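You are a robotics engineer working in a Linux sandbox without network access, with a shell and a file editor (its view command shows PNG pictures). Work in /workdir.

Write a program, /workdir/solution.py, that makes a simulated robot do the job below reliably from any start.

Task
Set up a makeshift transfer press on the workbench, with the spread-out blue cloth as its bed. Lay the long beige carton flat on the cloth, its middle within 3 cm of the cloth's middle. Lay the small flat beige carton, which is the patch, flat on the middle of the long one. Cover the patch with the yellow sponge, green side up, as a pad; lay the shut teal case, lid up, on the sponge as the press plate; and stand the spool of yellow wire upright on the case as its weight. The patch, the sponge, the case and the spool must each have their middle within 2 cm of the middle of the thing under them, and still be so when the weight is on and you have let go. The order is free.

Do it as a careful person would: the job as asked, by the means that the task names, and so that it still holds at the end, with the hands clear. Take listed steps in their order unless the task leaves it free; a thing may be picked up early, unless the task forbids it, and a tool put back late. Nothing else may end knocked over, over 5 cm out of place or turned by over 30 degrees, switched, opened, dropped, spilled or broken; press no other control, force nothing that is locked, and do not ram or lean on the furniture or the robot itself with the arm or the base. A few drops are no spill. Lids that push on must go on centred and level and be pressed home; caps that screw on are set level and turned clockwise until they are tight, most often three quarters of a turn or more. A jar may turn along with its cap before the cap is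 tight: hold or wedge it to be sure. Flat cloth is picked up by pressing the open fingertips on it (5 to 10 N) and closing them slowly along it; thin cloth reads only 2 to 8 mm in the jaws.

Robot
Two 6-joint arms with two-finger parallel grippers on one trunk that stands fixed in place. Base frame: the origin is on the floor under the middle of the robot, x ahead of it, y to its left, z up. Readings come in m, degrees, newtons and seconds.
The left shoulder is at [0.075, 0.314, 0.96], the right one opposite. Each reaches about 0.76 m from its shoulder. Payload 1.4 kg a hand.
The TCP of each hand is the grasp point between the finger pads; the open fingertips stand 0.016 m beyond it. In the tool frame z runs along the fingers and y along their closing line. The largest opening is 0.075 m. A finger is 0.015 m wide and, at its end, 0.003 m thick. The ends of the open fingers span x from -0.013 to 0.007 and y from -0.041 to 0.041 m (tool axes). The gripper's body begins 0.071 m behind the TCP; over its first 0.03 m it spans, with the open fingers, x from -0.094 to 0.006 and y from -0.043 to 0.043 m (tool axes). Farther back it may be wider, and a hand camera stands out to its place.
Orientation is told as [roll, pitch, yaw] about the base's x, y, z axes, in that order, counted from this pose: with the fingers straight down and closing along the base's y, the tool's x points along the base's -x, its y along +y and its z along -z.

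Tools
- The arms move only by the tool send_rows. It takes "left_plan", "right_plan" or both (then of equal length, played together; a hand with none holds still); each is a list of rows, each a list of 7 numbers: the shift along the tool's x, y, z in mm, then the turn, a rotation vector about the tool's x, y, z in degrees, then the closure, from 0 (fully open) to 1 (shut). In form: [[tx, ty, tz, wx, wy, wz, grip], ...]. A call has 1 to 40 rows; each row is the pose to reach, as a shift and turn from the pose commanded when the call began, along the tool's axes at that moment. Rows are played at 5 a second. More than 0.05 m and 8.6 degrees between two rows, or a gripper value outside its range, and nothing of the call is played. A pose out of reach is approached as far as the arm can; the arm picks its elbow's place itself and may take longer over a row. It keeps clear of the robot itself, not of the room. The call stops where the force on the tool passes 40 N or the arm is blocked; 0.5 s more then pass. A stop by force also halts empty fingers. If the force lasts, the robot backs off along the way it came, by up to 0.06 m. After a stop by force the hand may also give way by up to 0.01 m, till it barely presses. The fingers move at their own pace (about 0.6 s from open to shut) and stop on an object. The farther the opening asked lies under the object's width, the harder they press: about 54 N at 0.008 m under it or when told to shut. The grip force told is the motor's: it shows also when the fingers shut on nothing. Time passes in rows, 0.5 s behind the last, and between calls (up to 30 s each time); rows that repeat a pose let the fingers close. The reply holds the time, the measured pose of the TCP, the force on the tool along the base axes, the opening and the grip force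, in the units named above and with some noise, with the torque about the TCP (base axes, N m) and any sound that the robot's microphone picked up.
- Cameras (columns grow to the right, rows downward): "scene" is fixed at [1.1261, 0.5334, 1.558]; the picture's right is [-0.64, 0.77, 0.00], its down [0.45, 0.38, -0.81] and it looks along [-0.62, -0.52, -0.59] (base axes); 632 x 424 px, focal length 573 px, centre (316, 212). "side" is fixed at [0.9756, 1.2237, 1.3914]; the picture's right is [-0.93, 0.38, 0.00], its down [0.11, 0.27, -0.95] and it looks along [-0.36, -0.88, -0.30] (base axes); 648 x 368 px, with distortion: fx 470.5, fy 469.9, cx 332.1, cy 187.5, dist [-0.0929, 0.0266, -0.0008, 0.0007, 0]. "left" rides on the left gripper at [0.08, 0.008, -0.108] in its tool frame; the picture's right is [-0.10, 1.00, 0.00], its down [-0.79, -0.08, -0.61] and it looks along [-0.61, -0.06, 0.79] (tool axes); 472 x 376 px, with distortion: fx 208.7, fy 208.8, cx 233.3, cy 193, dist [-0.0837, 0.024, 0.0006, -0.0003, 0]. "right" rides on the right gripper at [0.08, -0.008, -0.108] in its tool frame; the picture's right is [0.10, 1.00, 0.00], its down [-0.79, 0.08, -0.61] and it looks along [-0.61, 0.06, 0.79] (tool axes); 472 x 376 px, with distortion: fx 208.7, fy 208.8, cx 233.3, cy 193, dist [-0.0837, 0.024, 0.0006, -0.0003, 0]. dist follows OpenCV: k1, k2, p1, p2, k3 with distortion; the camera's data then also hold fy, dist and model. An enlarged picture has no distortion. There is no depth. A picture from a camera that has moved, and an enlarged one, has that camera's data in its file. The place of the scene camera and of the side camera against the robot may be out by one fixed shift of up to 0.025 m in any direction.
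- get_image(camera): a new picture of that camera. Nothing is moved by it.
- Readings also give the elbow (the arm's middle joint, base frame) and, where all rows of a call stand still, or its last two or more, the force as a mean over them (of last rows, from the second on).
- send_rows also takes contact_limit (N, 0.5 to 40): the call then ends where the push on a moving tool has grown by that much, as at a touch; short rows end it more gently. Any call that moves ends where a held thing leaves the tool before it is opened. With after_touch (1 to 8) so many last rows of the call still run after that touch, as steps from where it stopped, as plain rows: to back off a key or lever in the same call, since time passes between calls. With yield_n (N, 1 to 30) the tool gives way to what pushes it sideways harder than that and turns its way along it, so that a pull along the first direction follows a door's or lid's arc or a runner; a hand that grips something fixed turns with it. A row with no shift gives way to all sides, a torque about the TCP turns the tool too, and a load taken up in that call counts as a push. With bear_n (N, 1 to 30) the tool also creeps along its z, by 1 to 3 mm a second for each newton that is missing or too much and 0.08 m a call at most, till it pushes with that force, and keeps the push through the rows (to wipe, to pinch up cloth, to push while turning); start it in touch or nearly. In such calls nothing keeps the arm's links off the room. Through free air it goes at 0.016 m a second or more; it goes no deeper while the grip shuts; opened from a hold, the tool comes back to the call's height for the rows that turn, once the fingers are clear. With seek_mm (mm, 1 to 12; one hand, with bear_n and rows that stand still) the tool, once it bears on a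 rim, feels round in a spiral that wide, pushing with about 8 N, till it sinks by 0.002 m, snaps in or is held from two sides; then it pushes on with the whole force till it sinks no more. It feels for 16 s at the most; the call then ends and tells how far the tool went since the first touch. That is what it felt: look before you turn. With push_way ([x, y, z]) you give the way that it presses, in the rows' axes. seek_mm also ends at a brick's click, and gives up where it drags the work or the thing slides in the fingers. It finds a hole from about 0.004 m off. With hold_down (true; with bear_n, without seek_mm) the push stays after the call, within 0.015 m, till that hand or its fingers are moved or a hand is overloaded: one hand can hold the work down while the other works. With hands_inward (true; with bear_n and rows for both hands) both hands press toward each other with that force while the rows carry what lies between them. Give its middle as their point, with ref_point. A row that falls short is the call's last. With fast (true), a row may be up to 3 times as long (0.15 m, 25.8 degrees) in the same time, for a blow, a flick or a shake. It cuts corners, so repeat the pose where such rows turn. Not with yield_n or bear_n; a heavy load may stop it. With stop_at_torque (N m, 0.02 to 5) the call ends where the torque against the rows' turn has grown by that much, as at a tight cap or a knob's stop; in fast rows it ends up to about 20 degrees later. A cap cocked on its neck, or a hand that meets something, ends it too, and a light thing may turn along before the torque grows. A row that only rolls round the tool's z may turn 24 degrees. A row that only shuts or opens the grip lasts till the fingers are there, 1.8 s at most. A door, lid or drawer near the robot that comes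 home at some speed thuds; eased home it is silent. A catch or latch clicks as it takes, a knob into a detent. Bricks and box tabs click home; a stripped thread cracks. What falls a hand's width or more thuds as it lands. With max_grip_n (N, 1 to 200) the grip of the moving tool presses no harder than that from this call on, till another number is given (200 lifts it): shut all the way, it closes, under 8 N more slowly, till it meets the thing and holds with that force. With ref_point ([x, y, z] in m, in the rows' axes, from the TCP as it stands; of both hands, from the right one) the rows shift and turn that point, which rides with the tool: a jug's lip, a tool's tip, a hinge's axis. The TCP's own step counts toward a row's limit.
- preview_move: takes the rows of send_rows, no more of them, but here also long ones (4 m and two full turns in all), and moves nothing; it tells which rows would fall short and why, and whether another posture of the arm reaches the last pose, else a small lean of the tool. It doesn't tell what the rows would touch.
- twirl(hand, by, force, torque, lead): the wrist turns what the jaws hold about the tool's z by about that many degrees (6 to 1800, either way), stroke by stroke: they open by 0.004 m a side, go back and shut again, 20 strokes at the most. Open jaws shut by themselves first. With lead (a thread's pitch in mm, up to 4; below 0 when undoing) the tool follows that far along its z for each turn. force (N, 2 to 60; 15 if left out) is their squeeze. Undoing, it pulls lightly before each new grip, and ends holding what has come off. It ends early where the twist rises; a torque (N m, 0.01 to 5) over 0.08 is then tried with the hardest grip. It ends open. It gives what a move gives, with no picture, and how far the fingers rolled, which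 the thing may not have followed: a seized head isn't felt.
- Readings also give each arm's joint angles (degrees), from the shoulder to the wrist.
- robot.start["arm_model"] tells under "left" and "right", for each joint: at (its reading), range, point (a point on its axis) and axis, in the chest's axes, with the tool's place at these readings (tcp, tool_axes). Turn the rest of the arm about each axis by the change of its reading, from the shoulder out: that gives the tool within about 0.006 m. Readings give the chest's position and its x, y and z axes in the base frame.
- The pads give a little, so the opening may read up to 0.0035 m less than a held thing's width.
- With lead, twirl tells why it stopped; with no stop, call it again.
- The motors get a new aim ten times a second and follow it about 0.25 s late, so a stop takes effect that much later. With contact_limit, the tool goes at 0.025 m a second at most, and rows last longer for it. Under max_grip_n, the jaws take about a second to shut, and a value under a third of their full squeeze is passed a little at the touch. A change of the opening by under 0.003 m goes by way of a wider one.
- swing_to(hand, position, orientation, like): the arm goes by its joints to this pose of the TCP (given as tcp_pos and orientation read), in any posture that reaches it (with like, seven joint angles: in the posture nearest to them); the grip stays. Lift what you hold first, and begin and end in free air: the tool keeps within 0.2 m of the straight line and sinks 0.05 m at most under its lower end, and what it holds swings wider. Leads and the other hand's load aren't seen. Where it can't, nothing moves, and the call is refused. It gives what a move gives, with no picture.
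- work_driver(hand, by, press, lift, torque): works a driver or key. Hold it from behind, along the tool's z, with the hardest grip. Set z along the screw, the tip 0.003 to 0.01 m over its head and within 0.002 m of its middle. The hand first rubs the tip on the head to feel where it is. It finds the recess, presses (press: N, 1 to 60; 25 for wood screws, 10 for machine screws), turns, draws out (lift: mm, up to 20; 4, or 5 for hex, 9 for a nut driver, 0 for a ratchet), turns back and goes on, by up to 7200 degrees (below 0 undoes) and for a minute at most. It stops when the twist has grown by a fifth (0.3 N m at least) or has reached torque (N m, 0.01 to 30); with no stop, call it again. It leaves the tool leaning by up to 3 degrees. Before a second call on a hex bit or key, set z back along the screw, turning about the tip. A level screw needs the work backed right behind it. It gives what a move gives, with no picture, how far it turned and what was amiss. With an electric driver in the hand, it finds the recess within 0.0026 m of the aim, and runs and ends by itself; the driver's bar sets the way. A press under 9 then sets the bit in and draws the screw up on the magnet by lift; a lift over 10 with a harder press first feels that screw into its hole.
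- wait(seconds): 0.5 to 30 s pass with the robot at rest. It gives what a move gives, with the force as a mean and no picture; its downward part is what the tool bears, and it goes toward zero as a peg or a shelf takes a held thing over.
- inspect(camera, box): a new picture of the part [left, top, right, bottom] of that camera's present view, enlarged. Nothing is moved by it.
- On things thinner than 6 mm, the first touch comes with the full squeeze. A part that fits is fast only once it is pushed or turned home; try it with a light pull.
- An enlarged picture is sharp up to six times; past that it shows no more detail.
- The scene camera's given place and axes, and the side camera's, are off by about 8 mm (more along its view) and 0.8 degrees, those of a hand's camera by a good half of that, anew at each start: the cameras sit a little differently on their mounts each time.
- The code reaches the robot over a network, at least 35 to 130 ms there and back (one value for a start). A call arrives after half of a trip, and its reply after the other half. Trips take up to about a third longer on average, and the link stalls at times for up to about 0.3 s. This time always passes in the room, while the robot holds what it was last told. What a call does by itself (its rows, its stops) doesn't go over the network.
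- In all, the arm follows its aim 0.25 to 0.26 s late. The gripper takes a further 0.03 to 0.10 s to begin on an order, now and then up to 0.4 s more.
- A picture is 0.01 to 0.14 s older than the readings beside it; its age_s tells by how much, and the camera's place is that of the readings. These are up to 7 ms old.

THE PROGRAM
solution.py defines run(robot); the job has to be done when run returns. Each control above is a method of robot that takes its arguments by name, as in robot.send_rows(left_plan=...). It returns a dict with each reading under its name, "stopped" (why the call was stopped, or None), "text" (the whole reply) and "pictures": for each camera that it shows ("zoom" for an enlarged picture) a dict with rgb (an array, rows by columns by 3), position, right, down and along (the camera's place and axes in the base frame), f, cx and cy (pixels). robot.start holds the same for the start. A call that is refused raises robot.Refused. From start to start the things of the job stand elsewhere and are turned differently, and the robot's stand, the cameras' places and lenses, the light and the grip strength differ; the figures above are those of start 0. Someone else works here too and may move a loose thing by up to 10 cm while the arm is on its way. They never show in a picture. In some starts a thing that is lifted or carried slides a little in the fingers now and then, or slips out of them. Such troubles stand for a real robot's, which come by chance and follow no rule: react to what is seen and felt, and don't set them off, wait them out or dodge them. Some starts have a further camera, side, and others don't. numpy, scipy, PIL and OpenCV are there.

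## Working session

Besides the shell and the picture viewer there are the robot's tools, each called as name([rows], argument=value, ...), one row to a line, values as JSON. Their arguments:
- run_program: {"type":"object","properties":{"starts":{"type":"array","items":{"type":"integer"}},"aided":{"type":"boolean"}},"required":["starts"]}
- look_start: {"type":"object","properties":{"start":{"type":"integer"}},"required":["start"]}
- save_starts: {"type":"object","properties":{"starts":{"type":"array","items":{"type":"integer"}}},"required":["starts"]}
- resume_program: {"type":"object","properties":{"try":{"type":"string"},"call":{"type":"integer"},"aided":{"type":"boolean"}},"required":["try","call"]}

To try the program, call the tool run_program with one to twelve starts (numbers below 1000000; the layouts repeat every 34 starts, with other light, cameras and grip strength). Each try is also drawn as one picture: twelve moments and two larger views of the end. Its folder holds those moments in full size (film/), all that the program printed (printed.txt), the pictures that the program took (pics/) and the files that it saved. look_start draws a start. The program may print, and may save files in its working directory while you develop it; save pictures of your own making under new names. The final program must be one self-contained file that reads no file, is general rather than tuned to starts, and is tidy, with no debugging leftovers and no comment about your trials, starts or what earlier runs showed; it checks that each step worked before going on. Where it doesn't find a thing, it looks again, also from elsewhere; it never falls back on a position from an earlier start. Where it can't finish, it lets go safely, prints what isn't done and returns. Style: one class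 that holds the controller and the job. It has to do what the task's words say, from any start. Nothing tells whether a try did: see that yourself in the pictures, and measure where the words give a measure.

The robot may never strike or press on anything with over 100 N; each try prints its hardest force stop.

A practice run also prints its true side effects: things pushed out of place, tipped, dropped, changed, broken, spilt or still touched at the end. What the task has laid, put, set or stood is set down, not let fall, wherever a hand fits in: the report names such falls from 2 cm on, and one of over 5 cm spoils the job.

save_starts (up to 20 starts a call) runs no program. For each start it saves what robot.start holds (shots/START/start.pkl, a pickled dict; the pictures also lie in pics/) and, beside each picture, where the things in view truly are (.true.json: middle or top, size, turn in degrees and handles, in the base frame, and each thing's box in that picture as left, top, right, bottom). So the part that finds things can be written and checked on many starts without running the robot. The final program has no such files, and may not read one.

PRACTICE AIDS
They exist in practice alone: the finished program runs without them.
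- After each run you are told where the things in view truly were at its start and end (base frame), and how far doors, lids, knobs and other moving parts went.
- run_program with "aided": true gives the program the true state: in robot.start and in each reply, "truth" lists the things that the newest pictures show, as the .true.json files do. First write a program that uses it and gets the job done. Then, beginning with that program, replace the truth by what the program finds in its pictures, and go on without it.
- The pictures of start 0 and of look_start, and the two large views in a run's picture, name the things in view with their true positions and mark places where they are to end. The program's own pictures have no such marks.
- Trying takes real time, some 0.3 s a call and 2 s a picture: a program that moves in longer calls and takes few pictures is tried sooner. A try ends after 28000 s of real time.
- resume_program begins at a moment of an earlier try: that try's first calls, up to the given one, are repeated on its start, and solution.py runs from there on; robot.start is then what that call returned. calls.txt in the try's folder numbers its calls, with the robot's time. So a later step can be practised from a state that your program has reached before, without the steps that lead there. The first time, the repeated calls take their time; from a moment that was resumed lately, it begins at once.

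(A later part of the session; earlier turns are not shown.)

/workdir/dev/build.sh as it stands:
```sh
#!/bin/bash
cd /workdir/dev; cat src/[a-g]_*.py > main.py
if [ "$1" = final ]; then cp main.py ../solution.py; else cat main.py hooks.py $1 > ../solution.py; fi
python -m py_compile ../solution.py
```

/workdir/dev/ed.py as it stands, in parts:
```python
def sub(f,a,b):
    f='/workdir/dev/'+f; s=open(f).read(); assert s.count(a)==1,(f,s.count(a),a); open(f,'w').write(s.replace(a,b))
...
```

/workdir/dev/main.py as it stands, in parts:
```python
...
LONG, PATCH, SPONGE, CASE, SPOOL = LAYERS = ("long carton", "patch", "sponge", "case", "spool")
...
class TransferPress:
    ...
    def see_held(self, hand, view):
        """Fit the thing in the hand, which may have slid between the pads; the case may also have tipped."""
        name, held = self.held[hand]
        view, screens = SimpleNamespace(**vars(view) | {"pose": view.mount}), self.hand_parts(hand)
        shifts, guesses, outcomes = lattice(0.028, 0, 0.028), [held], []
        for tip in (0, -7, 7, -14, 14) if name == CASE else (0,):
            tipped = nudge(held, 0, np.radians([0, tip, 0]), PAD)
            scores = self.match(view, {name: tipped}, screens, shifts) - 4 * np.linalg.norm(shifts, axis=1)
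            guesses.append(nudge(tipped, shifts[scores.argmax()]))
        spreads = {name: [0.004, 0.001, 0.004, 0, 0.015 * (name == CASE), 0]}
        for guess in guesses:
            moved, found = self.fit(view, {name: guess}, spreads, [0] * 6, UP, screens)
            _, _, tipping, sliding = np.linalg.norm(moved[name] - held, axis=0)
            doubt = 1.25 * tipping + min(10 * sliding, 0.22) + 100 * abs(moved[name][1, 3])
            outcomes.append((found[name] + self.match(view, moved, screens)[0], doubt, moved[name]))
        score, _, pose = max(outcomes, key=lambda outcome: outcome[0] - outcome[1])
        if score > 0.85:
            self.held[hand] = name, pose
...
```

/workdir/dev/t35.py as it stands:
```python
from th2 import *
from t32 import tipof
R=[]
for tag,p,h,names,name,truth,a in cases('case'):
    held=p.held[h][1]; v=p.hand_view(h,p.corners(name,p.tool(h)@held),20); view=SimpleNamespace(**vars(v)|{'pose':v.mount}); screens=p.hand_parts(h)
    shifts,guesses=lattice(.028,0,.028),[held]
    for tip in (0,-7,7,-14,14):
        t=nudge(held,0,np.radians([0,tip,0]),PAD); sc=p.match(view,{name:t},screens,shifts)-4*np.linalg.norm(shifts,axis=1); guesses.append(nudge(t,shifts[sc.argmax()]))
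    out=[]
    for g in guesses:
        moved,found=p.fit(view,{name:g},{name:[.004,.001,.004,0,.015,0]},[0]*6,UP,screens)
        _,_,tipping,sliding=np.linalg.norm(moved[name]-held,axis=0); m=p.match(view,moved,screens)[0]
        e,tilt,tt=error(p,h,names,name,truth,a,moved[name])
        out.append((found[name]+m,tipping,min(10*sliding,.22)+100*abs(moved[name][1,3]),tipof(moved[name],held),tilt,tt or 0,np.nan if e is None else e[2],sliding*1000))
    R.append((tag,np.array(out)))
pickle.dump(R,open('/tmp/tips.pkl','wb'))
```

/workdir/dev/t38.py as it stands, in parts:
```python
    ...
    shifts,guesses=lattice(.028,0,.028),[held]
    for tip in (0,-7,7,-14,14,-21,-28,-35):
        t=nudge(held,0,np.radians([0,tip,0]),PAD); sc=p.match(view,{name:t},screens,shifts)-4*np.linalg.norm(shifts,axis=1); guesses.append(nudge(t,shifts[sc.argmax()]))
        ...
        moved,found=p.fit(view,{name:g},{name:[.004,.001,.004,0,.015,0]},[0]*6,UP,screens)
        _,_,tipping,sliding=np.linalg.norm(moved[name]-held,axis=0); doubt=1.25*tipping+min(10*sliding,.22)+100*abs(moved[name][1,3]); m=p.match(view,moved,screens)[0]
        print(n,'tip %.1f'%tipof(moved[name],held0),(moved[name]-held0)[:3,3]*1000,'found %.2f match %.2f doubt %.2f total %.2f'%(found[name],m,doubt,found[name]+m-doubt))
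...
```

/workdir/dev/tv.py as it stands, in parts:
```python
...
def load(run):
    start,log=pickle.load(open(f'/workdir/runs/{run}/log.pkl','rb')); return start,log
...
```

```bash
cd /workdir/dev; cat src/c_vision.py; cat hooks.py; cat stopdbg.py; cat vb.sh; cat ed.py
```

```text
    # ------------------------------------------------------------------ pictures

    def view_of(self, camera, picture):
        """An undistorted, white-balanced picture with the pose of its camera."""
        rgb, focal, centre = picture["rgb"], picture["f"], np.array([picture["cx"], picture["cy"]])
        if "dist" in picture:
            lens = np.array([[focal, 0, centre[0]], [0, picture["fy"], centre[1]], [0, 0, 1]])
            ideal = np.array([[focal, 0, centre[0]], [0, focal, centre[1]], [0, 0, 1]])
            rgb = cv2.undistort(rgb, lens, np.array(picture["dist"]), None, ideal)
        rgb = rgb.astype(np.float32)
        red, green, blue = cv2.split(np.log(cv2.GaussianBlur(rgb, (0, 0), 0.7) + 4))
        tint = cv2.merge([red - green, blue - green, green])
        cloth = (tint[..., 1] > 0.3) & (abs(tint[..., 0] + 0.425) < 0.225) & (green > 3.7)
        if camera not in self.casts and cloth.sum() > 1500:
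            self.casts[camera] = np.median(tint[cloth], axis=0) - CLOTH_TINT
        tint -= self.casts.get(camera, (0.22, -0.28, 5.1))
        likeness = {colour: np.minimum(np.interp(tint[..., 0], reds, (0, 1, 1, 0)),
                                       np.interp(tint[..., 1], blues, (0, 1, 1, 0))).astype(np.float32)
                    for colour, (reds, blues) in COLOURS.items()}
        likeness["beige"] *= ramp(tint[..., 2], -1.6, -0.9)
        likeness["shaded beige"] = np.maximum(likeness["shaded beige"], likeness["wood"] * ramp(tint[..., 2], -0.7, -1))
        likeness["shaded beige"] *= np.interp(tint[..., 2], (-2.3, -1.9, -0.7, -0.4), (0, 1, 1, 0.6))
        likeness["white"] *= ramp(tint[..., 2], -0.9, -0.5)
        axes = Rotation.from_matrix(np.array([picture["right"], picture["down"], picture["along"]]).T)
        return SimpleNamespace(rgb=rgb, tint=tint, likeness=likeness, focal=focal, centre=centre - 0.5,
                               pose=frame(picture["position"], axes.as_matrix()))

    @staticmethod
    def project(view, points):
        """Pixels and depths of points."""
        local = (points - view.pose[:3, 3]) @ view.pose[:3, :3]
        depth = np.maximum(local[..., 2], 1e-3)
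        return view.centre + view.focal * local[..., :2] / depth[..., None], depth

    @staticmethod
    def unproject(view, pixels, height):
        """Where the rays through the pixels meet a level plane; rays that miss it end far away."""
        rays = np.c_[(pixels - view.centre) / view.focal, np.ones(len(pixels))] @ view.pose[:3, :3].T
        return view.pose[:3, 3] + rays * (height - view.pose[2, 3]) / np.minimum(rays[:, 2:], -1e-3)

    @staticmethod
    def sample(image, pixels):
        """Values of an image between its pixels; zero outside it."""
        grid = np.clip(pixels, -9, 9999).astype(np.float32).reshape(len(pixels), -1, 2)
        return cv2.remap(image, grid, None, cv2.INTER_LINEAR).reshape(pixels.shape[:-1] + image.shape[2:])

    @staticmethod
    def hidden(eye, points, part, pose):
        """Which points a part hides from the eye."""
        inverse = np.linalg.inv(pose)
        eye, points = carry(inverse, eye[None])[0], carry(inverse, points)
        rate = (points - eye) @ part.planes[:, :3].T + 1e-12
        meet = -(part.planes[:, :3] @ eye + part.planes[:, 3]) / rate
        enter = np.where(rate < 0, meet, 0).max(1)
        return enter < np.minimum(np.where(rate > 0, meet, np.inf).min(1),
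                                  1 - 0.0002 / np.linalg.norm(points - eye, axis=1))

    def edges(self, view, name, pose, screens=()):
        """Stretches of outline of a thing's parts, as far as they are in sight: their points, outward ways
        and foreshortened lengths, the colour within, and the colour beyond if that belongs to the same thing."""
        eye, size = view.pose[:3, 3], np.array(view.rgb.shape[1::-1])
        for part, other in zip(PARTS[name], PARTS[name][::-1]):
            points, axes = carry(pose, part.spots), pose[:3, :3].T
            rays = unit(points - eye)
            pixels, depth = self.project(view, points)
            keep = np.not_equal(*(np.sum(rays * (face @ axes), 1) < -part.gloss for face in (part.first, part.second)))
            keep &= (depth > 0.02) & np.all((pixels > 5) & (pixels < size - 6), 1)
            for screen, place in [*screens, (other, pose)]:
                if screen is not part:
                    keep[keep] = ~self.hidden(eye, points[keep], screen, place)
            outward = np.cross(part.along @ axes, rays)
            outward, lengths = unit(outward), np.linalg.norm(outward, axis=1)
            outward *= np.where(np.sum(outward * ((part.first + part.second) @ axes), 1) < 0, -1, 1)[:, None]
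            seam = self.hidden(eye, 2 * (points + 0.0005 * outward) - eye, other, pose)
            for chosen, beyond in ((keep & ~seam, None), (keep & seam, other.colour)):
                if chosen.any():
                    yield SimpleNamespace(points=points[chosen], outward=outward[chosen], lengths=lengths[chosen],
                                          within=part.colour, beyond=beyond)

    def find_edges(self, view, edge, reach):
        """Search across an expected edge.  Gives per point its normal in the picture, the offset (pixels) of
        what was found, and its strength."""
        pixels, depth = self.project(view, edge.points)
        normal = unit(self.project(view, edge.points + 1e-4 * edge.outward)[0] - pixels)
        reach = np.clip(reach * view.focal / depth, 1.5, 24)[:, None]
        steps = np.arange(-np.ceil(reach.max()) - 4, np.ceil(reach.max()) + 5)
        grid = (pixels[:, None, None] + steps[:, None, None] * normal[:, None, None]
                + np.array([-1.2, 0, 1.2])[:, None] * (normal[:, None, None, ::-1] * [1, -1]))
        rgb, tint, within, beyond = (self.sample(image, grid).mean(2) for image in (
            view.rgb, view.tint, view.likeness[edge.within], view.likeness[edge.beyond or edge.within]))
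        contrast = np.linalg.norm((tint[:, 2:] - tint[:, :-2]) * [1, 1, 0.5], axis=2)
        peak = (contrast[:, 3:-3] >= contrast[:, 2:-4]) & (contrast[:, 3:-3] >= contrast[:, 4:-2])
        inner, outer = np.maximum(within[:, 1:-7], within[:, 2:-6]), np.minimum(beyond[:, 6:-2], beyond[:, 7:-1])
        fits = (0.15 + 0.85 * inner) * (outer if edge.beyond else 1 - 0.5 * outer)
        strength = peak * ramp(contrast[:, 3:-3], 0.02, 0.14) * fits * (abs(steps[4:-4]) <= reach + 0.5)
        best = np.argmax(strength * np.exp(-0.5 * (steps[4:-4] / reach) ** 2), 1)
        rows = np.arange(len(pixels))
        change = np.diff(rgb[rows[:, None], best[:, None] + np.arange(2, 7)], axis=1)
        weight = np.maximum(np.sum(change * change.sum(1, keepdims=True), 2), 0) + 1e-6
        offset = steps[4:-4][best] + weight @ [-1.5, -0.5, 0.5, 1.5] / weight.sum(1)
        return normal, offset, strength[rows, best]

    def fit(self, view, poses, spreads, camera_spread, pivot, screens=(), reach=0.006):
        """Move the things and the camera until the things' edges lie on the picture's.

        A spread tells how far a pose may be off: three shifts (m), then three turns (rad).  The
        camera turns about the pivot, and the view's pose is changed in place.  Gives the new
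        poses, and the share of each thing's outline that was found.
        """
        names, start = list(poses), view.pose
        prior = 1 / (np.concatenate([camera_spread, *(spreads[name] for name in names)]) + 1e-6) ** 2
        state, moved, found = np.zeros(len(prior)), dict(poses), {}
        for span in np.geomspace(reach, 0.001, 8):
            information, pull = np.diag(prior), -prior * state
            for k, name in enumerate(names, 1):
                others = [(part, moved[other]) for other in names if other != name for part in PARTS[other]]
                centre, seen, whole = moved[name][:3, 3], 0, 0
                for edge in self.edges(view, name, moved[name], [*screens, *others]):
                    points = edge.points
                    normal, offset, strength = self.find_edges(view, edge, span)
                    pixels, depth = self.project(view, points)
                    slope = np.c_[normal, -np.sum(normal * (pixels - view.centre), 1) / view.focal]
                    slope = slope @ view.pose[:3, :3].T
                    pixel = depth / view.focal
                    miss, noise = offset * pixel, np.hypot(0.0004, 0.4 * pixel)
                    rates = np.zeros((len(points), len(state)))
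                    rates[:, :6] = -np.c_[slope, np.cross(points - pivot - state[:3], slope)]
                    rates[:, 6 * k:6 * k + 6] = np.c_[slope, np.cross(points - centre, slope)]
                    weight = 0.3 * edge.lengths * strength / noise ** 2 / (1 + (miss / np.hypot(noise, span / 3)) ** 2)
                    information += rates.T @ (rates * weight[:, None])
                    pull += rates.T @ (weight * miss)
                    hit = ramp(strength, 0.1, 0.4) * (abs(miss) < 2.5 * noise)
                    seen, whole = seen + edge.lengths @ hit, whole + edge.lengths @ ((hit > 0) | (not edge.beyond))
                found[name] = seen / max(whole, 10)
            state += np.linalg.solve(information, pull)
            view.pose = nudge(start, state[:3], state[3:6], pivot)
            moved = {name: nudge(poses[name], state[6 * k:6 * k + 3], state[6 * k + 3:6 * k + 6])
                     for k, name in enumerate(names, 1)}
        return moved, found

    def match(self, view, poses, screens=(), shifts=np.zeros((1, 3))):
        """How well the things' colours fill their outlines, for each of many trial shifts (0 to 1)."""
        total, count = np.zeros(len(shifts)), 0
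        for name, pose in poses.items():
            others = [(part, poses[other]) for other in poses if other != name for part in PARTS[other]]
            for edge in self.edges(view, name, pose, [*screens, *others]):
                rim, step = edge.points[::2] + shifts[:, None], 0.003 * edge.outward[::2]
                image = cv2.merge([view.likeness[edge.within], view.tint[..., 2]])
                inner, outer = (self.sample(image, self.project(view, rim + side * step)[0]) for side in (-1, 1))
                contrast = np.maximum(1 - outer[..., 0], 0.8 * ramp(abs(inner - outer)[..., 1], 0.1, 0.5))
                total += (inner[..., 0] * (0.15 + 0.85 * contrast)) @ edge.lengths[::2]
                count += edge.lengths[::2].sum()
        return total / max(count, 10)


# ======================= dev hooks =======================
import pickle, copy, time, traceback
np.set_printoptions(precision=1, suppress=True, linewidth=220)
_V = open("verbose.txt", "w"); _LOG = []; _N = [0]; _T0 = time.time()
def _v(*a): print(f"[{_N[0]}]", *a, file=_V, flush=True)
_TN = {LONG: 'test leads carton', PATCH: 'bits carton', SPONGE: 'sponge', CASE: 'teal bit case', SPOOL: 'small yellow wire spool'}
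class _Spy:
    def __init__(s, robot): s._r = robot; s.start = robot.start; s.Refused = robot.Refused; s.truth = {}; s.pic = None
    def __getattr__(s, n):
        def call(**k):
            _N[0] += 1
            r = getattr(s._r, n)(**k)
            if r.get('pictures'):
                s.pic = r['pictures']
                for t in r.get('truth') or []: s.truth[t['name']] = t
            if r.get('stopped') or 'short' in r.get('text', '') or 'sound' in r.get('text', ''):
                _v('   !!', n, r.get('stopped'), [l for l in r['text'].split('\n') if not l.startswith(('left_', 'right_', 'chest'))])
            return r
        return call
def _state(p): return copy.deepcopy({k: v for k, v in p.__dict__.items() if k not in ('robot', 'wholes', 'readings')} | {'readings': {k: v for k, v in p.readings.items() if k not in ('pictures', 'truth', 'arm_model')}})
def _ps(T): return f"{T[:3,3]*1000} y{heading(T[:3,0]):.0f} t{np.degrees(np.arccos(np.clip(abs(T[2,2]),0,1))):.1f}"
def _tr(p, n):
    t = p.robot.truth.get(_TN[n]); return '' if t is None else f"TRUE {np.array(t['centre'])*1000} y{t.get('yaw',0)+90:.0f} t{t.get('tilt')}"
def _wrap(name, after, before=None):
    f = getattr(TransferPress, name, None)
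    if f is None: return
    def g(p, *a, **k):
        b = before(p, *a, **k) if before else None
        try: r = f(p, *a, **k)
        except Exception as e: _v(name, 'RAISED', repr(e)); raise
        if after: after(p, r, b, *a, **k)
        return r
    setattr(TransferPress, name, g)
def _err(p, h): return f"err {p.errors[h][0]*1000} {Rotation.from_matrix(p.errors[h][1]).as_rotvec(degrees=True)}"
_F = {}
def _fit(p, r, b, *a, **k): _F.update({n: round(float(x), 2) for n, x in r[1].items()})
_wrap('fit', _fit)
def _look(p, r, b, h, names, *a, **k):
    _LOG.append(('look', _N[0], b, (h, names, *a), p.robot.pic, copy.deepcopy(p.robot.truth), _state(p)))
    _v('look', h, r, _err(p, h), {n: _F.get(n) for n in names}); _F2 = dict(_F); _F.clear()
    for n in names:
        if n in p.places: _v('      ', n, _ps(p.places[n]), _tr(p, n))
    if h in p.held: n, T = p.held[h]; _v('       held', n, _F2.get(n), T[:3, 3] * 1000, _ps(p.tool(h) @ T), _tr(p, n))
_wrap('look', _look, lambda p, *a, **k: _state(p))
def _survey(p, r, b, *a, **k):
    _LOG.append(('survey', _N[0], b, a, p.robot.pic, copy.deepcopy(p.robot.truth), _state(p)))
    _v('survey', None if p.middle is None else p.middle * 1000, p.robot.truth.get('microfibre cloth', {}).get('centre'), p.pile)
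    for n in p.places: _v('      ', n, _ps(p.places[n]), _tr(p, n))
_wrap('survey', _survey, lambda p, *a, **k: _state(p))
def _mv(tag): return lambda p, r, b, h, goal, *a, **k: _v(tag, h, _ps(goal), 'miss', (p.tool(h) - goal)[:3, 3] * 1000, f'calls {_N[0]-b} slack {p.slack(h, goal)*1000:.0f} F', p.readings[h + '_contact_force'], 'gap', p.gap(h))
_wrap('glide', _mv('glide'), lambda *a, **k: _N[0]); _wrap('travel', _mv('travel'), lambda *a, **k: _N[0])
_wrap('set_grip', lambda p, r, b, h, *a, **k: _v('grip', h, a, p.gap(h), p.readings[h + '_grip_force']))
_wrap('calibrate', lambda p, r, b, h: (_v('calib', h, p.mount_errors.get(h, np.full(3, np.nan)) * 1000, p.casts), _LOG.append(('calib', _N[0], None, (h,), p.robot.pic, None, _state(p)))))
for _n in ('pick', 'put', 'slide', 'look_around', 'move'):
    _wrap(_n, None, lambda p, *a, _n=_n, **k: _v('==', _n, [x for x in a if isinstance(x, (str, bool))], 'clock', p.readings['clock'], f'real {time.time()-_T0:.0f}'))
def run(robot):
    try: TransferPress(_Spy(robot)).work()
    except Exception: traceback.print_exc(file=_V); print(traceback.format_exc()[-400:])
    finally: pickle.dump((robot.start, _LOG), open('log.pkl', 'wb')); _v(f'real {time.time()-_T0:.0f}')
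_wrap('still_there', lambda p, r, b, n: _v('still_there', n, r, _F.get(n)))
_old_call = _Spy.__getattr__
def _spy_get(s, n):
    f = _old_call(s, n)
    def call(**k):
        r = f(**k)
        if n == 'send_rows' and r.get('stopped'):
            h = 'left' if 'left_plan' in k else 'right'; p = _P[0]
            rows = np.array(k[h + '_plan'])
            poses = p.aims[h] @ frame(rows[:, :3] / 1000, Rotation.from_rotvec(rows[:, 3:6], degrees=True).as_matrix())
            _v('   STOP before: read', p.read_pose(h)[:3, 3] * 1000, p.joints_for(h, p.read_pose(h))[0], 'aim', p.aims[h][:3, 3] * 1000, p.joints_for(h, p.aims[h])[0], _err(p, h))
            for i, T in enumerate(poses[:14], 1): _v('   STOP row', i, T[:3, 3] * 1000, p.joints_for(h, T)[0])
            _v('   STOP after', np.array(r[h + '_tcp_pos']) * 1000, r[h + '_joint angles'], r[h + '_contact_force'], r.get('stopped')[:30])
        return r
    return call
_Spy.__getattr__ = _spy_get
_P = []
_wrap('build', None, lambda p: _P.append(p))
#!/bin/bash
# vb.sh run from to [grep -v pattern]
awk -F'[][]' -v a=$2 -v b=$3 '$2>=a && $2<=b' /workdir/runs/$1/verbose.txt | grep -v "${4:-^NONE}" | sed 's/  */ /g; s/long carton/long/g; s/calls [0-9]* //' | cut -c1-${W:-170}
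def sub(f,a,b):
    f='/workdir/dev/'+f; s=open(f).read(); assert s.count(a)==1,(f,s.count(a),a); open(f,'w').write(s.replace(a,b))
def swap(f,name,new):
    """replace a method by new text"""
    import re
    f='/workdir/dev/'+f; s=open(f).read(); m=re.search(r'(    @staticmethod\n)?    def '+name+r'\(.*?(?=\n    @staticmethod|\n    def |\n    # ---|\n\ndef |\Z)',s,re.S); assert m,name
    open(f,'w').write(s[:m.start()]+new.strip('\n')+'\n'+s[m.end():])
A,B,C,D,E,F,G=['src/'+n+'.py' for n in 'a_geom b_things c_vision d_plan e_move f_look g_job'.split()]
```

```bash
cd /workdir/dev; python - <<'E'
from ed import *
sub(F,"for tip in (0, -7, 7, -14, 14) if name == CASE else (0,):","for tip in (0, -7, 7, -14, 14, -21, -28) if name == CASE else (0,):")
sub(F,"doubt = 1.25 * tipping + min(10 * sliding, 0.22)","doubt = min(1.25 * tipping, 0.3) + min(10 * sliding, 0.22)")
E
cat src/[a-g]_*.py > main.py
sed -i 's/for tip in (0,-7,7,-14,14):/for tip in (0,-7,7,-14,14,-21,-28):/' t35.py
time python t35.py
cat > t36.py <<'E'
import pickle,numpy as np
R=pickle.load(open('/tmp/tips.pkl','rb'))
for cap in (9,0.36,0.3,0.25):
    bad=[];tips=[];marg=[]
    for tag,o in R:
        tot=o[:,0]-np.minimum(1.25*o[:,1],cap)-o[:,2]
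        k=np.argmax(tot)
        if abs(o[k,3])>4: tips.append(f'{tag}({o[k,3]:+.0f} est{o[k,4]:.0f} true{o[k,5]:.0f})')
        elif abs(o[k,4]-o[k,5])>4.5: bad.append(f'{tag}(est{o[k,4]:.0f} true{o[k,5]:.0f})')
        else:
            w=abs(o[:,3])>4
            if w.any(): marg.append((round(tot[k]-tot[w].max(),2),tag,round(o[w][tot[w].argmax(),3])))
    print(cap,'TIPS',' '.join(tips),'\n    MISSED',' '.join(bad),'\n   margins',[(float(a),b,c) for a,b,c in sorted(marg)[:8]])
E
python t36.py
```

```text
9 TIPS 032_6:130(-8 est8 true8) 032_6:134(-8 est8 true9) 036_220:152(-13 est13 true13) 036_220:156(-13 est10 true13) 036_234:177(-6 est8 true7) 036_234:181(-6 est7 true6) 043_1018:119(-8 est7 true8) 043_1018:123(-8 est8 true9) 043_1024:140(-14 est15 true14) 043_1024:144(-14 est13 true13) 043_1039:129(-6 est7 true7) 043_1039:133(-6 est6 true6) 044_1092:124(-8 est9 true8) 044_220:141(-4 est3 true3) 046_302:132(-7 est8 true8) 046_307:133(-6 est6 true6) 046_309:128(-5 est4 true4) 052_2002:123(-15 est16 true19) 058_2021:133(-6 est5 true6) 
    MISSED 058_2000:148(est1 true11) 059_2031:118(est1 true8) 061_2026:151(est0 true5) 065_2056:132(est1 true7) 065_2061:119(est0 true6) 
   margins [(0.03, '058_2000:145', 7), (0.03, '063_2034:129', -7), (0.03, '063_2040:190', 7), (0.03, '065_2061:114', 7), (0.04, '065_2056:128', 7), (0.05, '059_2031:114', 7), (0.06, '037_223:130', -4), (0.07, '058_2018:108', 7)]
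0.36 TIPS 032_6:130(-8 est8 true8) 032_6:134(-8 est8 true9) 036_220:152(-13 est13 true13) 036_220:156(-13 est10 true13) 036_234:177(-6 est8 true7) 036_234:181(-6 est7 true6) 043_1018:119(-8 est7 true8) 043_1018:123(-8 est8 true9) 043_1024:140(-14 est15 true14) 043_1024:144(-14 est13 true13) 043_1039:129(-6 est7 true7) 043_1039:133(-6 est6 true6) 044_1092:124(-8 est9 true8) 044_220:141(-4 est3 true3) 046_302:132(-7 est8 true8) 046_307:133(-6 est6 true6) 046_309:128(-5 est4 true4) 052_2002:123(-15 est16 true19) 058_2021:133(-6 est5 true6) 
    MISSED 058_2000:148(est1 true11) 059_2031:118(est1 true8) 061_2026:151(est0 true5) 065_2056:132(est1 true7) 065_2061:119(est0 true6) 
   margins [(0.03, '058_2000:145', 7), (0.03, '063_2034:129', -7), (0.03, '063_2040:190', 7), (0.03, '065_2061:114', 7), (0.04, '065_2056:128', 7), (0.05, '059_2031:114', 7), (0.06, '037_223:130', -4), (0.07, '058_2018:108', 7)]
0.3 TIPS 032_6:130(-8 est8 true8) 032_6:134(-8 est8 true9) 036_220:152(-13 est13 true13) 036_220:156(-13 est10 true13) 036_234:177(-6 est8 true7) 036_234:181(-6 est7 true6) 043_1018:119(-8 est7 true8) 043_1018:123(-8 est8 true9) 043_1024:140(-14 est15 true14) 043_1024:144(-14 est13 true13) 043_1039:129(-6 est7 true7) 043_1039:133(-6 est6 true6) 044_1092:124(-8 est9 true8) 044_220:141(-4 est3 true3) 046_302:132(-7 est8 true8) 046_307:133(-6 est6 true6) 046_309:128(-5 est4 true4) 052_2002:123(-20 est21 true19) 058_2021:133(-6 est5 true6) 
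    MISSED 058_2000:148(est1 true11) 059_2031:118(est1 true8) 061_2026:151(est0 true5) 065_2056:132(est1 true7) 065_2061:119(est0 true6) 
   margins [(0.03, '058_2000:145', 7), (0.03, '063_2034:129', -7), (0.03, '063_2040:190', 7), (0.03, '065_2061:114', 7), (0.04, '065_2056:128', 7), (0.05, '059_2031:114', 7), (0.06, '037_223:130', -4), (0.07, '058_2018:108', 7)]
0.25 TIPS 032_6:130(-8 est8 true8) 032_6:134(-8 est8 true9) 036_220:152(-13 est13 true13) 036_220:156(-13 est10 true13) 036_234:177(-6 est8 true7) 036_234:181(-6 est7 true6) 043_1018:119(-8 est7 true8) 043_1018:123(-8 est8 true9) 043_1024:140(-14 est15 true14) 043_1024:144(-14 est13 true13) 043_1039:129(-6 est7 true7) 043_1039:133(-6 est6 true6) 044_1092:124(-8 est9 true8) 044_220:141(-4 est3 true3) 046_302:132(-7 est8 true8) 046_307:133(-6 est6 true6) 046_309:128(-5 est4 true4) 052_2002:123(-20 est21 true19) 058_2021:133(-6 est5 true6) 
    MISSED 058_2000:148(est1 true11) 059_2031:118(est1 true8) 061_2026:151(est0 true5) 065_2056:132(est1 true7) 065_2061:119(est0 true6) 
   margins [(0.03, '058_2000:145', 7), (0.03, '063_2034:129', -7), (0.03, '063_2040:190', 7), (0.03, '065_2061:114', 7), (0.04, '065_2056:128', 7), (0.05, '059_2031:114', 7), (0.06, '037_223:130', -4), (0.06, '046_308:144', 14)]
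real	0m47.203s
user	0m46.824s
sys	0m0.796s
```

```bash
cd /workdir/dev; sed -i '/finally: pickle.dump/d' cont.py; sed -i 's/for tip in (0,-7,7,-14,14,-21,-28,-35)/for tip in (0,-7,7,-14,14,-21,-28)/; s/doubt=1.25\*tipping/doubt=min(1.25*tipping,.3)/' t38.py; python t38.py; ./build.sh cont.py; tail -12 cont.py
```

```text
151 tip 0.3 [2.29 0.79 9.39] found 0.49 match 0.64 doubt 0.18 total 0.94
151 tip 0.1 [16.12  0.18 21.58] found 0.56 match 0.67 doubt 0.24 total 0.99
151 tip -7.6 [7.28 0.39 9.49] found 0.74 match 0.73 doubt 0.33 total 1.15
151 tip 6.8 [19.19  0.22 23.7 ] found 0.56 match 0.58 doubt 0.39 total 0.75
151 tip -14.1 [ 4.42  0.29 17.26] found 0.67 match 0.85 doubt 0.51 total 1.02
151 tip 14.0 [-12.89   0.21  24.22] found 0.57 match 0.62 doubt 0.54 total 0.65
151 tip -21.6 [ 7.93  0.19 16.97] found 1.00 match 0.88 doubt 0.51 total 1.38
151 tip -26.7 [ 5.91  0.34 20.49] found 0.95 match 0.89 doubt 0.55 total 1.29
156 tip 0.4 [1.99 0.58 9.56] found 0.44 match 0.63 doubt 0.16 total 0.91
156 tip -0.1 [16.82  0.11 19.61] found 0.55 match 0.66 doubt 0.23 total 0.98
156 tip -7.3 [13.27  0.02 20.17] found 0.66 match 0.75 doubt 0.38 total 1.02
156 tip 7.0 [19.72  0.   23.49] found 0.54 match 0.56 doubt 0.37 total 0.73
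156 tip -14.3 [ 4.89  0.09 16.77] found 0.66 match 0.86 doubt 0.48 total 1.04
156 tip 14.0 [23.86  0.1  22.37] found 0.77 match 0.75 doubt 0.53 total 0.99
156 tip -21.6 [ 8.39  0.01 16.34] found 1.00 match 0.88 doubt 0.48 total 1.40
156 tip -26.7 [ 6.38  0.26 20.45] found 0.91 match 0.88 doubt 0.54 total 1.25
362 [(1.45, 1.68, '052_2008:135'), (1.53, 1.78, '052_2008:139'), (1.55, 1.7, '046_308:140'), (1.6, 1.72, '037_94:159'), (1.63, 1.89, '046_308:144'), (1.64, 1.73, '044_94:146'), (1.69, 1.7, '037_240:135'), (1.69, 1.74, '036_240:146'), (1.7, 1.81, '064_2042:131'), (1.71, 1.83, '037_94:163'), (1.74, 1.74, '036_230:180'), (1.74, 1.74, '059_2032:151'), (1.74, 1.84, '044_94:150'), (1.76, 1.94, '063_2040:190'), (1.77, 1.77, '036_230:184'), (1.78, 1.78, '037_240:139')]
032_6:130 tip -8 score 1.90 level 1.66 slide 21; 032_6:134 tip -8 score 1.93 level 1.61 slide 4; 036_220:152 tip -13 score 1.89 level 1.24 slide 10; 036_220:156 tip -13 score 1.89 level 1.24 slide 7; 036_234:177 tip -6 score 1.92 level 1.43 slide 8; 036_234:181 tip -6 score 1.93 level 1.46 slide 5; 043_1018:119 tip -8 score 1.88 level 1.47 slide 13; 043_1018:123 tip -8 score 1.88 level 1.48 slide 5; 043_1024:140 tip -14 score 1.89 level 1.33 slide 20; 043_1024:144 tip -14 score 1.89 level 1.47 slide 9; 043_1039:129 tip -6 score 1.94 level 1.82 slide 9; 043_1039:133 tip -6 score 1.95 level 1.41 slide 10; 044_1092:124 tip -8 score 1.88 level 1.43 slide 7; 044_220:141 tip -4 score 1.93 level 1.84 slide 3; 046_302:132 tip -7 score 1.88 level 1.46 slide 4; 046_307:133 tip -6 score 1.96 level 1.47 slide 11; 046_309:128 tip -5 score 1.92 level 1.80 slide 3; 052_2002:123 tip -15 score 1.85 level 1.33 slide 23; 058_2021:133 tip -6 score 1.94 level 1.79 slide 17; def run(robot):
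    start = pickle.load(open('/workdir/shots/438/start.pkl', 'rb'))
    spy = _Spy(robot); spy.start = start
    p = TransferPress(spy); p.__dict__.update(pickle.load(open('/workdir/dev/s438.pkl', 'rb')))
    p.find_wall = lambda v: None; _P.append(p)
    p.readings = robot.wait(seconds=0.5)
    for h in HANDS: p.take_aim(h)
    try:
        try: p.put('right', True)
        except Setback as s: print('first put:', s)
        p.work()
    except Exception: traceback.print_exc(file=_V); print(traceback.format_exc()[-600:])
```

resume_program(try="066_start438", call=124, aided=true)

```text
start 438: the program ran to its end; ended at 354 s after 88 calls; force stops 0; side effects: none; picture: runs/072_start438/film.png
truly, at the start (base frame, m): test leads carton middle [0.594, 0.376, 0.908], turned 135.0 degrees; microfibre cloth middle [0.526, -0.067, 0.903], its own corners [[0.762, -0.049, 0.903], [0.515, 0.16, 0.904], [0.301, -0.082, 0.903], [0.547, -0.291, 0.905]], 100% lying open; bits carton middle [0.421, 0.134, 0.906], turned 22.0 degrees; sponge middle [0.67, -0.231, 0.916]; teal bit case middle [0.366, 0.091, 0.908], turned 135.0 degrees; small yellow wire spool middle [0.832, -0.235, 0.92], turned -100.0 degrees; bit case lid middle [0.366, 0.091, 0.921], turned 135.0 degrees
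truly, at the end (base frame, m): test leads carton middle [0.535, -0.07, 0.913], turned 50.0 degrees; microfibre cloth middle [0.526, -0.067, 0.903], its own corners [[0.762, -0.049, 0.903], [0.515, 0.16, 0.904], [0.301, -0.082, 0.903], [0.547, -0.291, 0.905]], 100% lying open; sponge middle [0.542, -0.066, 0.948]; teal bit case middle [0.54, -0.069, 0.972], turned 117.0 degrees; small yellow wire spool middle [0.537, -0.068, 1.01], turned -78.0 degrees; bit case lid middle [0.54, -0.069, 0.985], turned 117.0 degrees
truly, parts that move: right steel bench drawer slides from 0 (shut) to 415 (open) mm: 0 at the start, 0 to 0 on the way, 0 at the end
first put: the case cannot be set on the pile as it is held
The press is set up.
```

View /workdir/runs/072_start438/film.png

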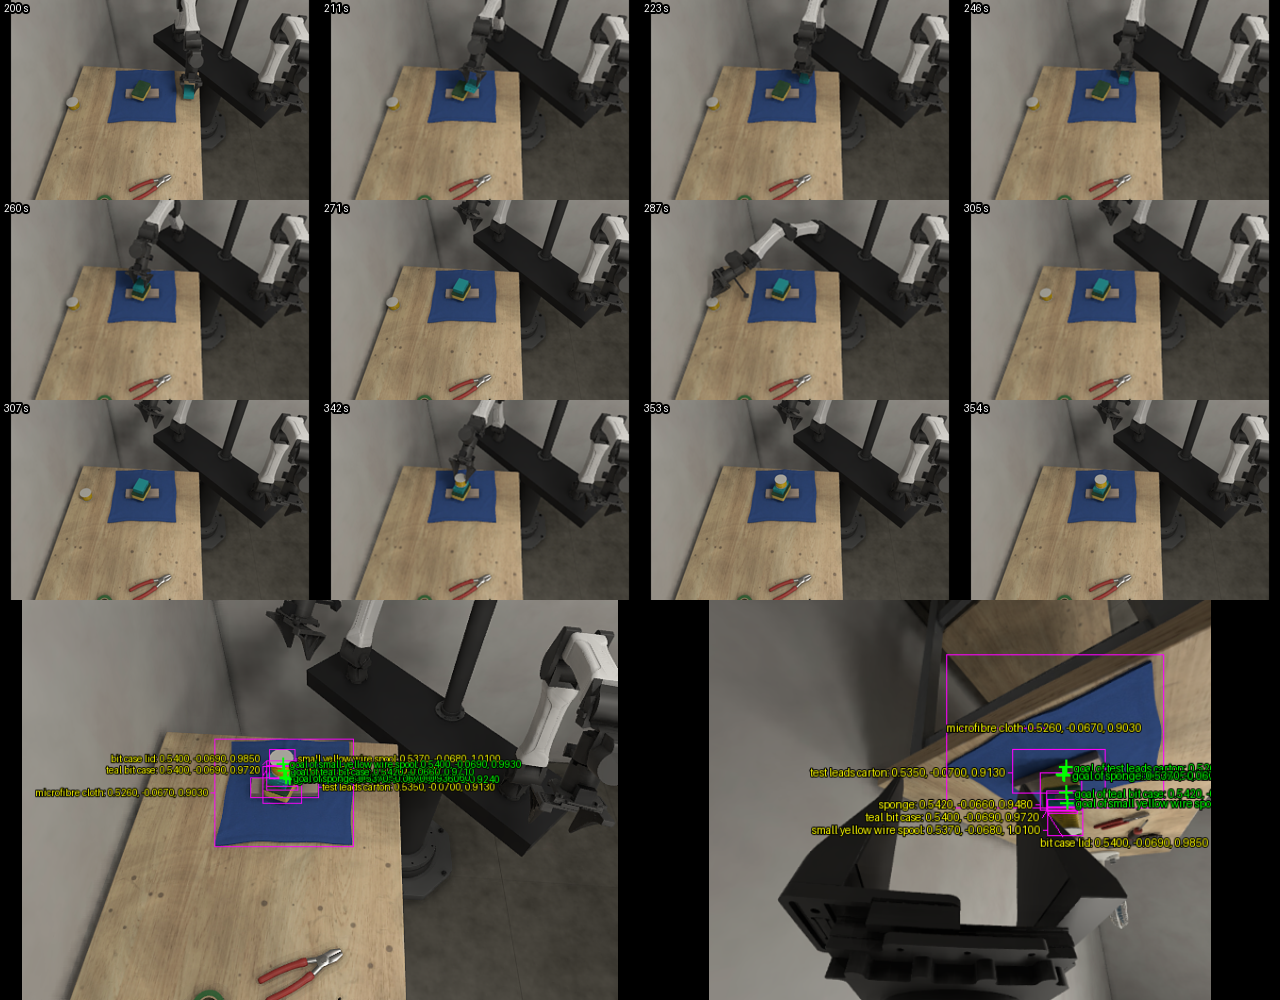

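```bash
cd /workdir/dev; W=190 ./vb.sh 072_start438 0 40
```

```text
[2] == put ['right', True] clock 206.9 real 9
[3] travel right [ 504.7 -9.2 1021.6] y-155 t42.0 miss [-0.5 -1. -5.4] slack 46 F [-0.8, -1.3, -1.1] gap 0.0492
[5] look right True err [13.3 -6.3 -8.3] [ 1.6 1.9 -1.5] {'long': 0.91, 'patch': 0.0, 'sponge': 0.83}
[5] long [549.7 -72. 906. ] y138 t0.0 TRUE [535. -70. 913.] y140 t0
[5] patch [551.7 -70. 922. ] y117 t0.0 
[5] sponge [556.6 -68.5 933.9] y24 t1.4 TRUE [542. -66. 949.] y90 tNone
[5] held case 0.85 [18. 0.1 35.5] [526.4 -14.5 969.2] y26 t19.0 TRUE [510. -14. 976.] y207 t19
[5] put RAISED Setback('the case cannot be set on the pile as it is held')
[6] glide right [ 517.8 -16.9 1028. ] y-153 t39.7 miss [ 2.2 -1.3 5.9] slack 36 F [-5.5, -2.8, -3.4] gap 0.0492
[6] == put ['right', False] clock 211.5 real 18
[7] travel right [399. -65.5 980.6] y-145 t20.7 miss [-0.5 1.8 -2.6] slack 57 F [3.7, 2.7, 1.3] gap 0.0492
[9] look right False err [13.3 -6.3 -8.3] [ 1.6 1.9 -1.5] {}
[9] held case 0.58 [17.9 0.2 35.5] [394.9 -66.4 938.5] y35 t0.3 TRUE [382. -67. 951.] y217 t0
[10] glide right [399.3 -65.5 959.5] y-145 t20.2 miss [-1.1 0. 0.5] slack 65 F [2.5, 2.0, 1.4] gap 0.0492
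[12] look right False err [13.3 -6.3 -8.3] [ 1.6 1.9 -1.5] {}
[12] held case 0.48 [17.9 0.1 35.4] [394.2 -68. 920.6] y35 t0.3 TRUE [380. -68. 933.] y217 t1
[13] glide right [399.4 -65.3 953.4] y-145 t20.1 miss [ 1. -1.2 0.2] slack 68 F [2.1, 2.9, 2.0] gap 0.0492
[14] glide right [399.4 -65.3 943.4] y-145 t20.1 miss [0.1 0.6 1.9] slack 72 F [-1.1, -1.3, 1.0] gap 0.0492
[15] grip right (0.0,) 0.0749 0.0
[16] glide right [ 391. -70.2 1004.8] y-145 t20.3 miss [-0.3 -1.6 -1.4] slack 46 F [0.1, -0.4, -2.4] gap 0.0749
[18] look right True err [11.2 -6.4 -2.7] [ 1.2 1.9 -1.3] {'case': 1.0}
[18] case [395.7 -67.3 906. ] y35 t0.0 TRUE [382. -68. 913.] y216 t0
[19] travel right [ 310. -299.1 1080. ] y-180 t28.0 miss [-0. -0.9 1.5] slack 30 F [1.6, 0.5, 0.9] gap 0.0749
[21] survey [540.7 -69. ] [0.526, -0.067, 0.903] ['long', 'patch', 'sponge']
[21] spool [ 851. -240.5 900. ] y6 t0.0 TRUE [ 832. -235. 920.] y-10 t0
[21] sponge [555.8 -69.2 935. ] y27 t0.6 TRUE [542. -66. 949.] y90 tNone
[21] long [549.1 -73.6 906. ] y141 t0.0 TRUE [535. -70. 913.] y140 t0
[21] patch [551.1 -71.4 922. ] y118 t0.0 
[21] case [394.5 -72.8 906. ] y37 t0.0 TRUE [382. -68. 913.] y216 t0
[21] == move ['case'] clock 232.0 real 45
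[21] == pick ['case'] clock 232.0 real 45
[21] grip right (0.0, 10) 0.0749 0.1
[22] travel right [ 371. -90.4 1008.4] y-143 t38.0 miss [-0.6 1.8 -1.6] slack 99 F [1.3, 0.9, 2.9] gap 0.0749
[24] look right True err [ 9. -12. -5.5] [ 1.4 2.4 -1.5] {'case': 1.0}
[24] case [394.5 -72.8 906. ] y35 t0.0 TRUE [382. -68. 913.] y216 t0
[25] glide right [382.2 -81.5 962. ] y-145 t38.0 miss [0.2 0.3 1.5] slack 121 F [0.1, -1.1, 1.4] gap 0.0749
[27] look right True err [ 9.8 -12.8 -5.7] [ 1.5 2.5 -1.5] {'case': 1.0}
[27] case [394.5 -72.8 906. ] y35 t0.0 TRUE [382. -68. 913.] y216 t0
[27] grip right (0.0,) 0.0749 0.2
[28] glide right [390.6 -75.5 928.4] y-145 t38.0 miss [ 0.2 -0.4 0.3] slack 136 F [0.6, 0.0, 2.5] gap 0.0749
[29] grip right (1.0, 25) 0.0496 21.9
[30] glide right [391.1 -76.1 961.4] y-146 t37.9 miss [-2.3 0.7 -1.4] slack 121 F [-0.2, -1.8, -3.5] gap 0.0496
[30] == put ['right', True] clock 247.8 real 65
[31] travel right [ 513. -6.4 1024.7] y-155 t38.0 miss [ 1. -2.6 4.5] slack 29 F [-6.9, -4.6, -3.6] gap 0.0496
[33] look right True err [12.8 -7.4 -7.9] [ 2. 2.4 -1.9] {'long': 0.96, 'patch': 0.0, 'sponge': 0.98}
[33] long [549.1 -73.6 906. ] y139 t0.0 TRUE [535. -70. 913.] y140 t0
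[33] patch [551.1 -71.4 922. ] y118 t0.0 TRUE [537. -68. 927.] y117 t0
[33] sponge [555.1 -70.1 934.1] y25 t0.6 TRUE [542. -66. 949.] y90 tNone
[33] held case 0.52 [10.3 0.2 17.8] [ 519.7 -2.3 1006.8] y25 t0.7 TRUE [ 506. 0. 1014.] y207 t0
[34] travel right [ 548.6 -72.8 1016.4] y-155 t37.9 miss [ 1.1 0.1 -6.5] slack 39 F [4.9, 2.5, 2.0] gap 0.0496
[35] glide right [ 548.6 -72.8 1000.4] y-155 t37.9 miss [ 0. -0.5 -0.3] slack 48 F [6.7, 3.1, 1.9] gap 0.0496
[37] look right True err [11. -9. -6.9] [ 1.2 2.7 -1.4] {'long': 0.94, 'patch': 0.0, 'sponge': 0.66}
[37] long [549. -73.6 906. ] y138 t0.0 TRUE [535. -70. 913.] y140 t0
[37] patch [551.1 -71.4 922. ] y118 t0.0 TRUE [537. -68. 927.] y117 t0
[37] sponge [556.1 -69.8 933.9] y25 t0.4 TRUE [542. -66. 949.] y90 tNone
[37] held case 0.52 [10.5 0.2 17.7] [548.6 -73.6 980.6] y25 t1.2 TRUE [537. -70. 988.] y207 t1
[38] glide right [548.9 -72.7 994.3] y-155 t37.7 miss [-0.5 0.3 0.5] slack 50 F [9.6, 4.3, 3.9] gap 0.0496
[39] glide right [548.9 -72.7 984.3] y-155 t37.7 miss [0.1 0.6 1.4] slack 56 F [2.2, 0.3, -0.5] gap 0.0496
[40] grip right (0.0,) 0.0747 0.1
```

```bash
cd /workdir/dev; python - <<'E'
from ed import *
sub(F,"for tip in (0, -7, 7, -14, 14, -21, -28) if name == CASE else (0,):","for tip in range(-35, 8, 7) if name == CASE else (0,):")
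E
cat src/[a-g]_*.py > main.py; T=6 python th2.py case | cut -c1-200; ./build.sh stopdbg.py; cat summ.py; cat offs.py
```

```text
032_31:153 case err [ 6.1 -0.  -0. ] tilt 0/1 moved [ 0.7  0.  -0.6] None
043_1030:183 case err [-6.3 -0.4  2.6] tilt 2/2 moved [-0.3  0.1 -2.6] None
043_1030:188 case err [-7.6 -1.1 -0.1] tilt 0/0 moved [ 0.1  0.  -0.1] None
044_1084:126 case err [ 5.3  0.3 -2.8] tilt 5/4 moved [-0.6  0.4  0.8] None
044_221:168 case err [-6.  -1.1  0.1] tilt 1/0 moved [ 0.5 -0.1 -0.3] None
047_320:128 case err [8.2 2.4 0. ] tilt 2/2 moved [-0.1 -0.2 -2.3] None
052_2002:123 case err [ 6.   0.8 -3.3] tilt 21/19 moved [ 9.8  0.8 22. ] None
058_2000:148 case err [-2.2 -2.  -5.7] tilt 1/11 moved [-0.   0.  -0.6] None
058_2020:125 case err [ 8.   3.6 -0.8] tilt 2/2 moved [-1.3 -0.4 -1.9] None
059_2031:118 case err [ 2.8 -1.6 -5.4] tilt 1/8 moved [ 0.3 -0.1 -0.3] None
065_2054:122 case err [7.4 1.5 0.2] tilt 2/3 moved [-0.2 -0.5 -1.3] None
065_2056:132 case err [-0.3 -1.1 -3.3] tilt 1/7 moved [ 1.  -0.  -0.7] None
065_2061:119 case err [-0.3 -1.2 -4.9] tilt 0/6 moved [-0.1  0.   0.1] None
case 348 median [ 0.1  0.1  0.  -0.3] rms [2.1 1.1 1.2 1.2]
import pickle,json,glob,numpy as np
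from PIL import Image, ImageDraw
for s in range(40):
    d=pickle.load(open(f'shots/{s}/start.pkl','rb'))
    T={}
    for f in glob.glob(f'shots/{s}/pics/*.true.json'):
        for t in json.load(open(f))['things']: T[t['name']]=t
    sc=d['pictures']['scene']
    print(s, list(d['pictures']), 'L',d['left_tcp_pos'],'R',d['right_tcp_pos'],'chest',d['chest position'],'cam',sc['position'],sc['rgb'].shape,sc['f'], sc.get('dist'))
    for n in sorted(T):
        t=T[n]
        print('    ',n,t['centre'],t.get('size'),t.get('yaw'),t.get('top_z'),t.get('foot_top_z'))
for k in range(0,40,10):
  for half in range(1):
    M=Image.new('RGB',(660*3,440*4))
    for i in range(10):
        d=pickle.load(open(f'shots/{k+i}/start.pkl','rb'))
        im=Image.fromarray(d['pictures']['scene']['rgb']); ImageDraw.Draw(im).text((5,5),str(k+i),fill=(255,0,0))
        M.paste(im,((i%3)*660,(i//3)*440))
    M.save(f'dev/m{k}.png')
# estimated and true offsets from the patch (mm), per look at the pile
from tv import *
np.set_printoptions(precision=0)
for run in sorted(sum((glob.glob('/workdir/runs/'+a+'*') for a in sys.argv[1:]),[])):
    start,log=pickle.load(open(run+'/log.pkl','rb')); print(run[-11:])
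    for kind,n,b,args,pic,truth,a in log:
        if not truth or PATCH not in a['pile'] or (kind=='look' and PATCH not in args[1]): continue
        p=revive(start,a,pic); c=lambda k: np.array(truth[TN[k]]['centre'][:2]); P=a['places'][PATCH][:2,3]; o=f'  {n} {kind[:4]} '
        T={k:a['places'][k] for k in a['pile'] if k!=PATCH}; T.update({'H'+k:p.tool(h)@t for h,(k,t) in a['held'].items()})
        for k,t in T.items(): e=(t[:2,3]-P)*1000; r=(c(k.lstrip('H'))-c(PATCH))*1000; o+=f'{k[:4]} {r} e{e-r} '.replace('.','').replace('[ ','[')
        print(' '.join(o.split()))
```

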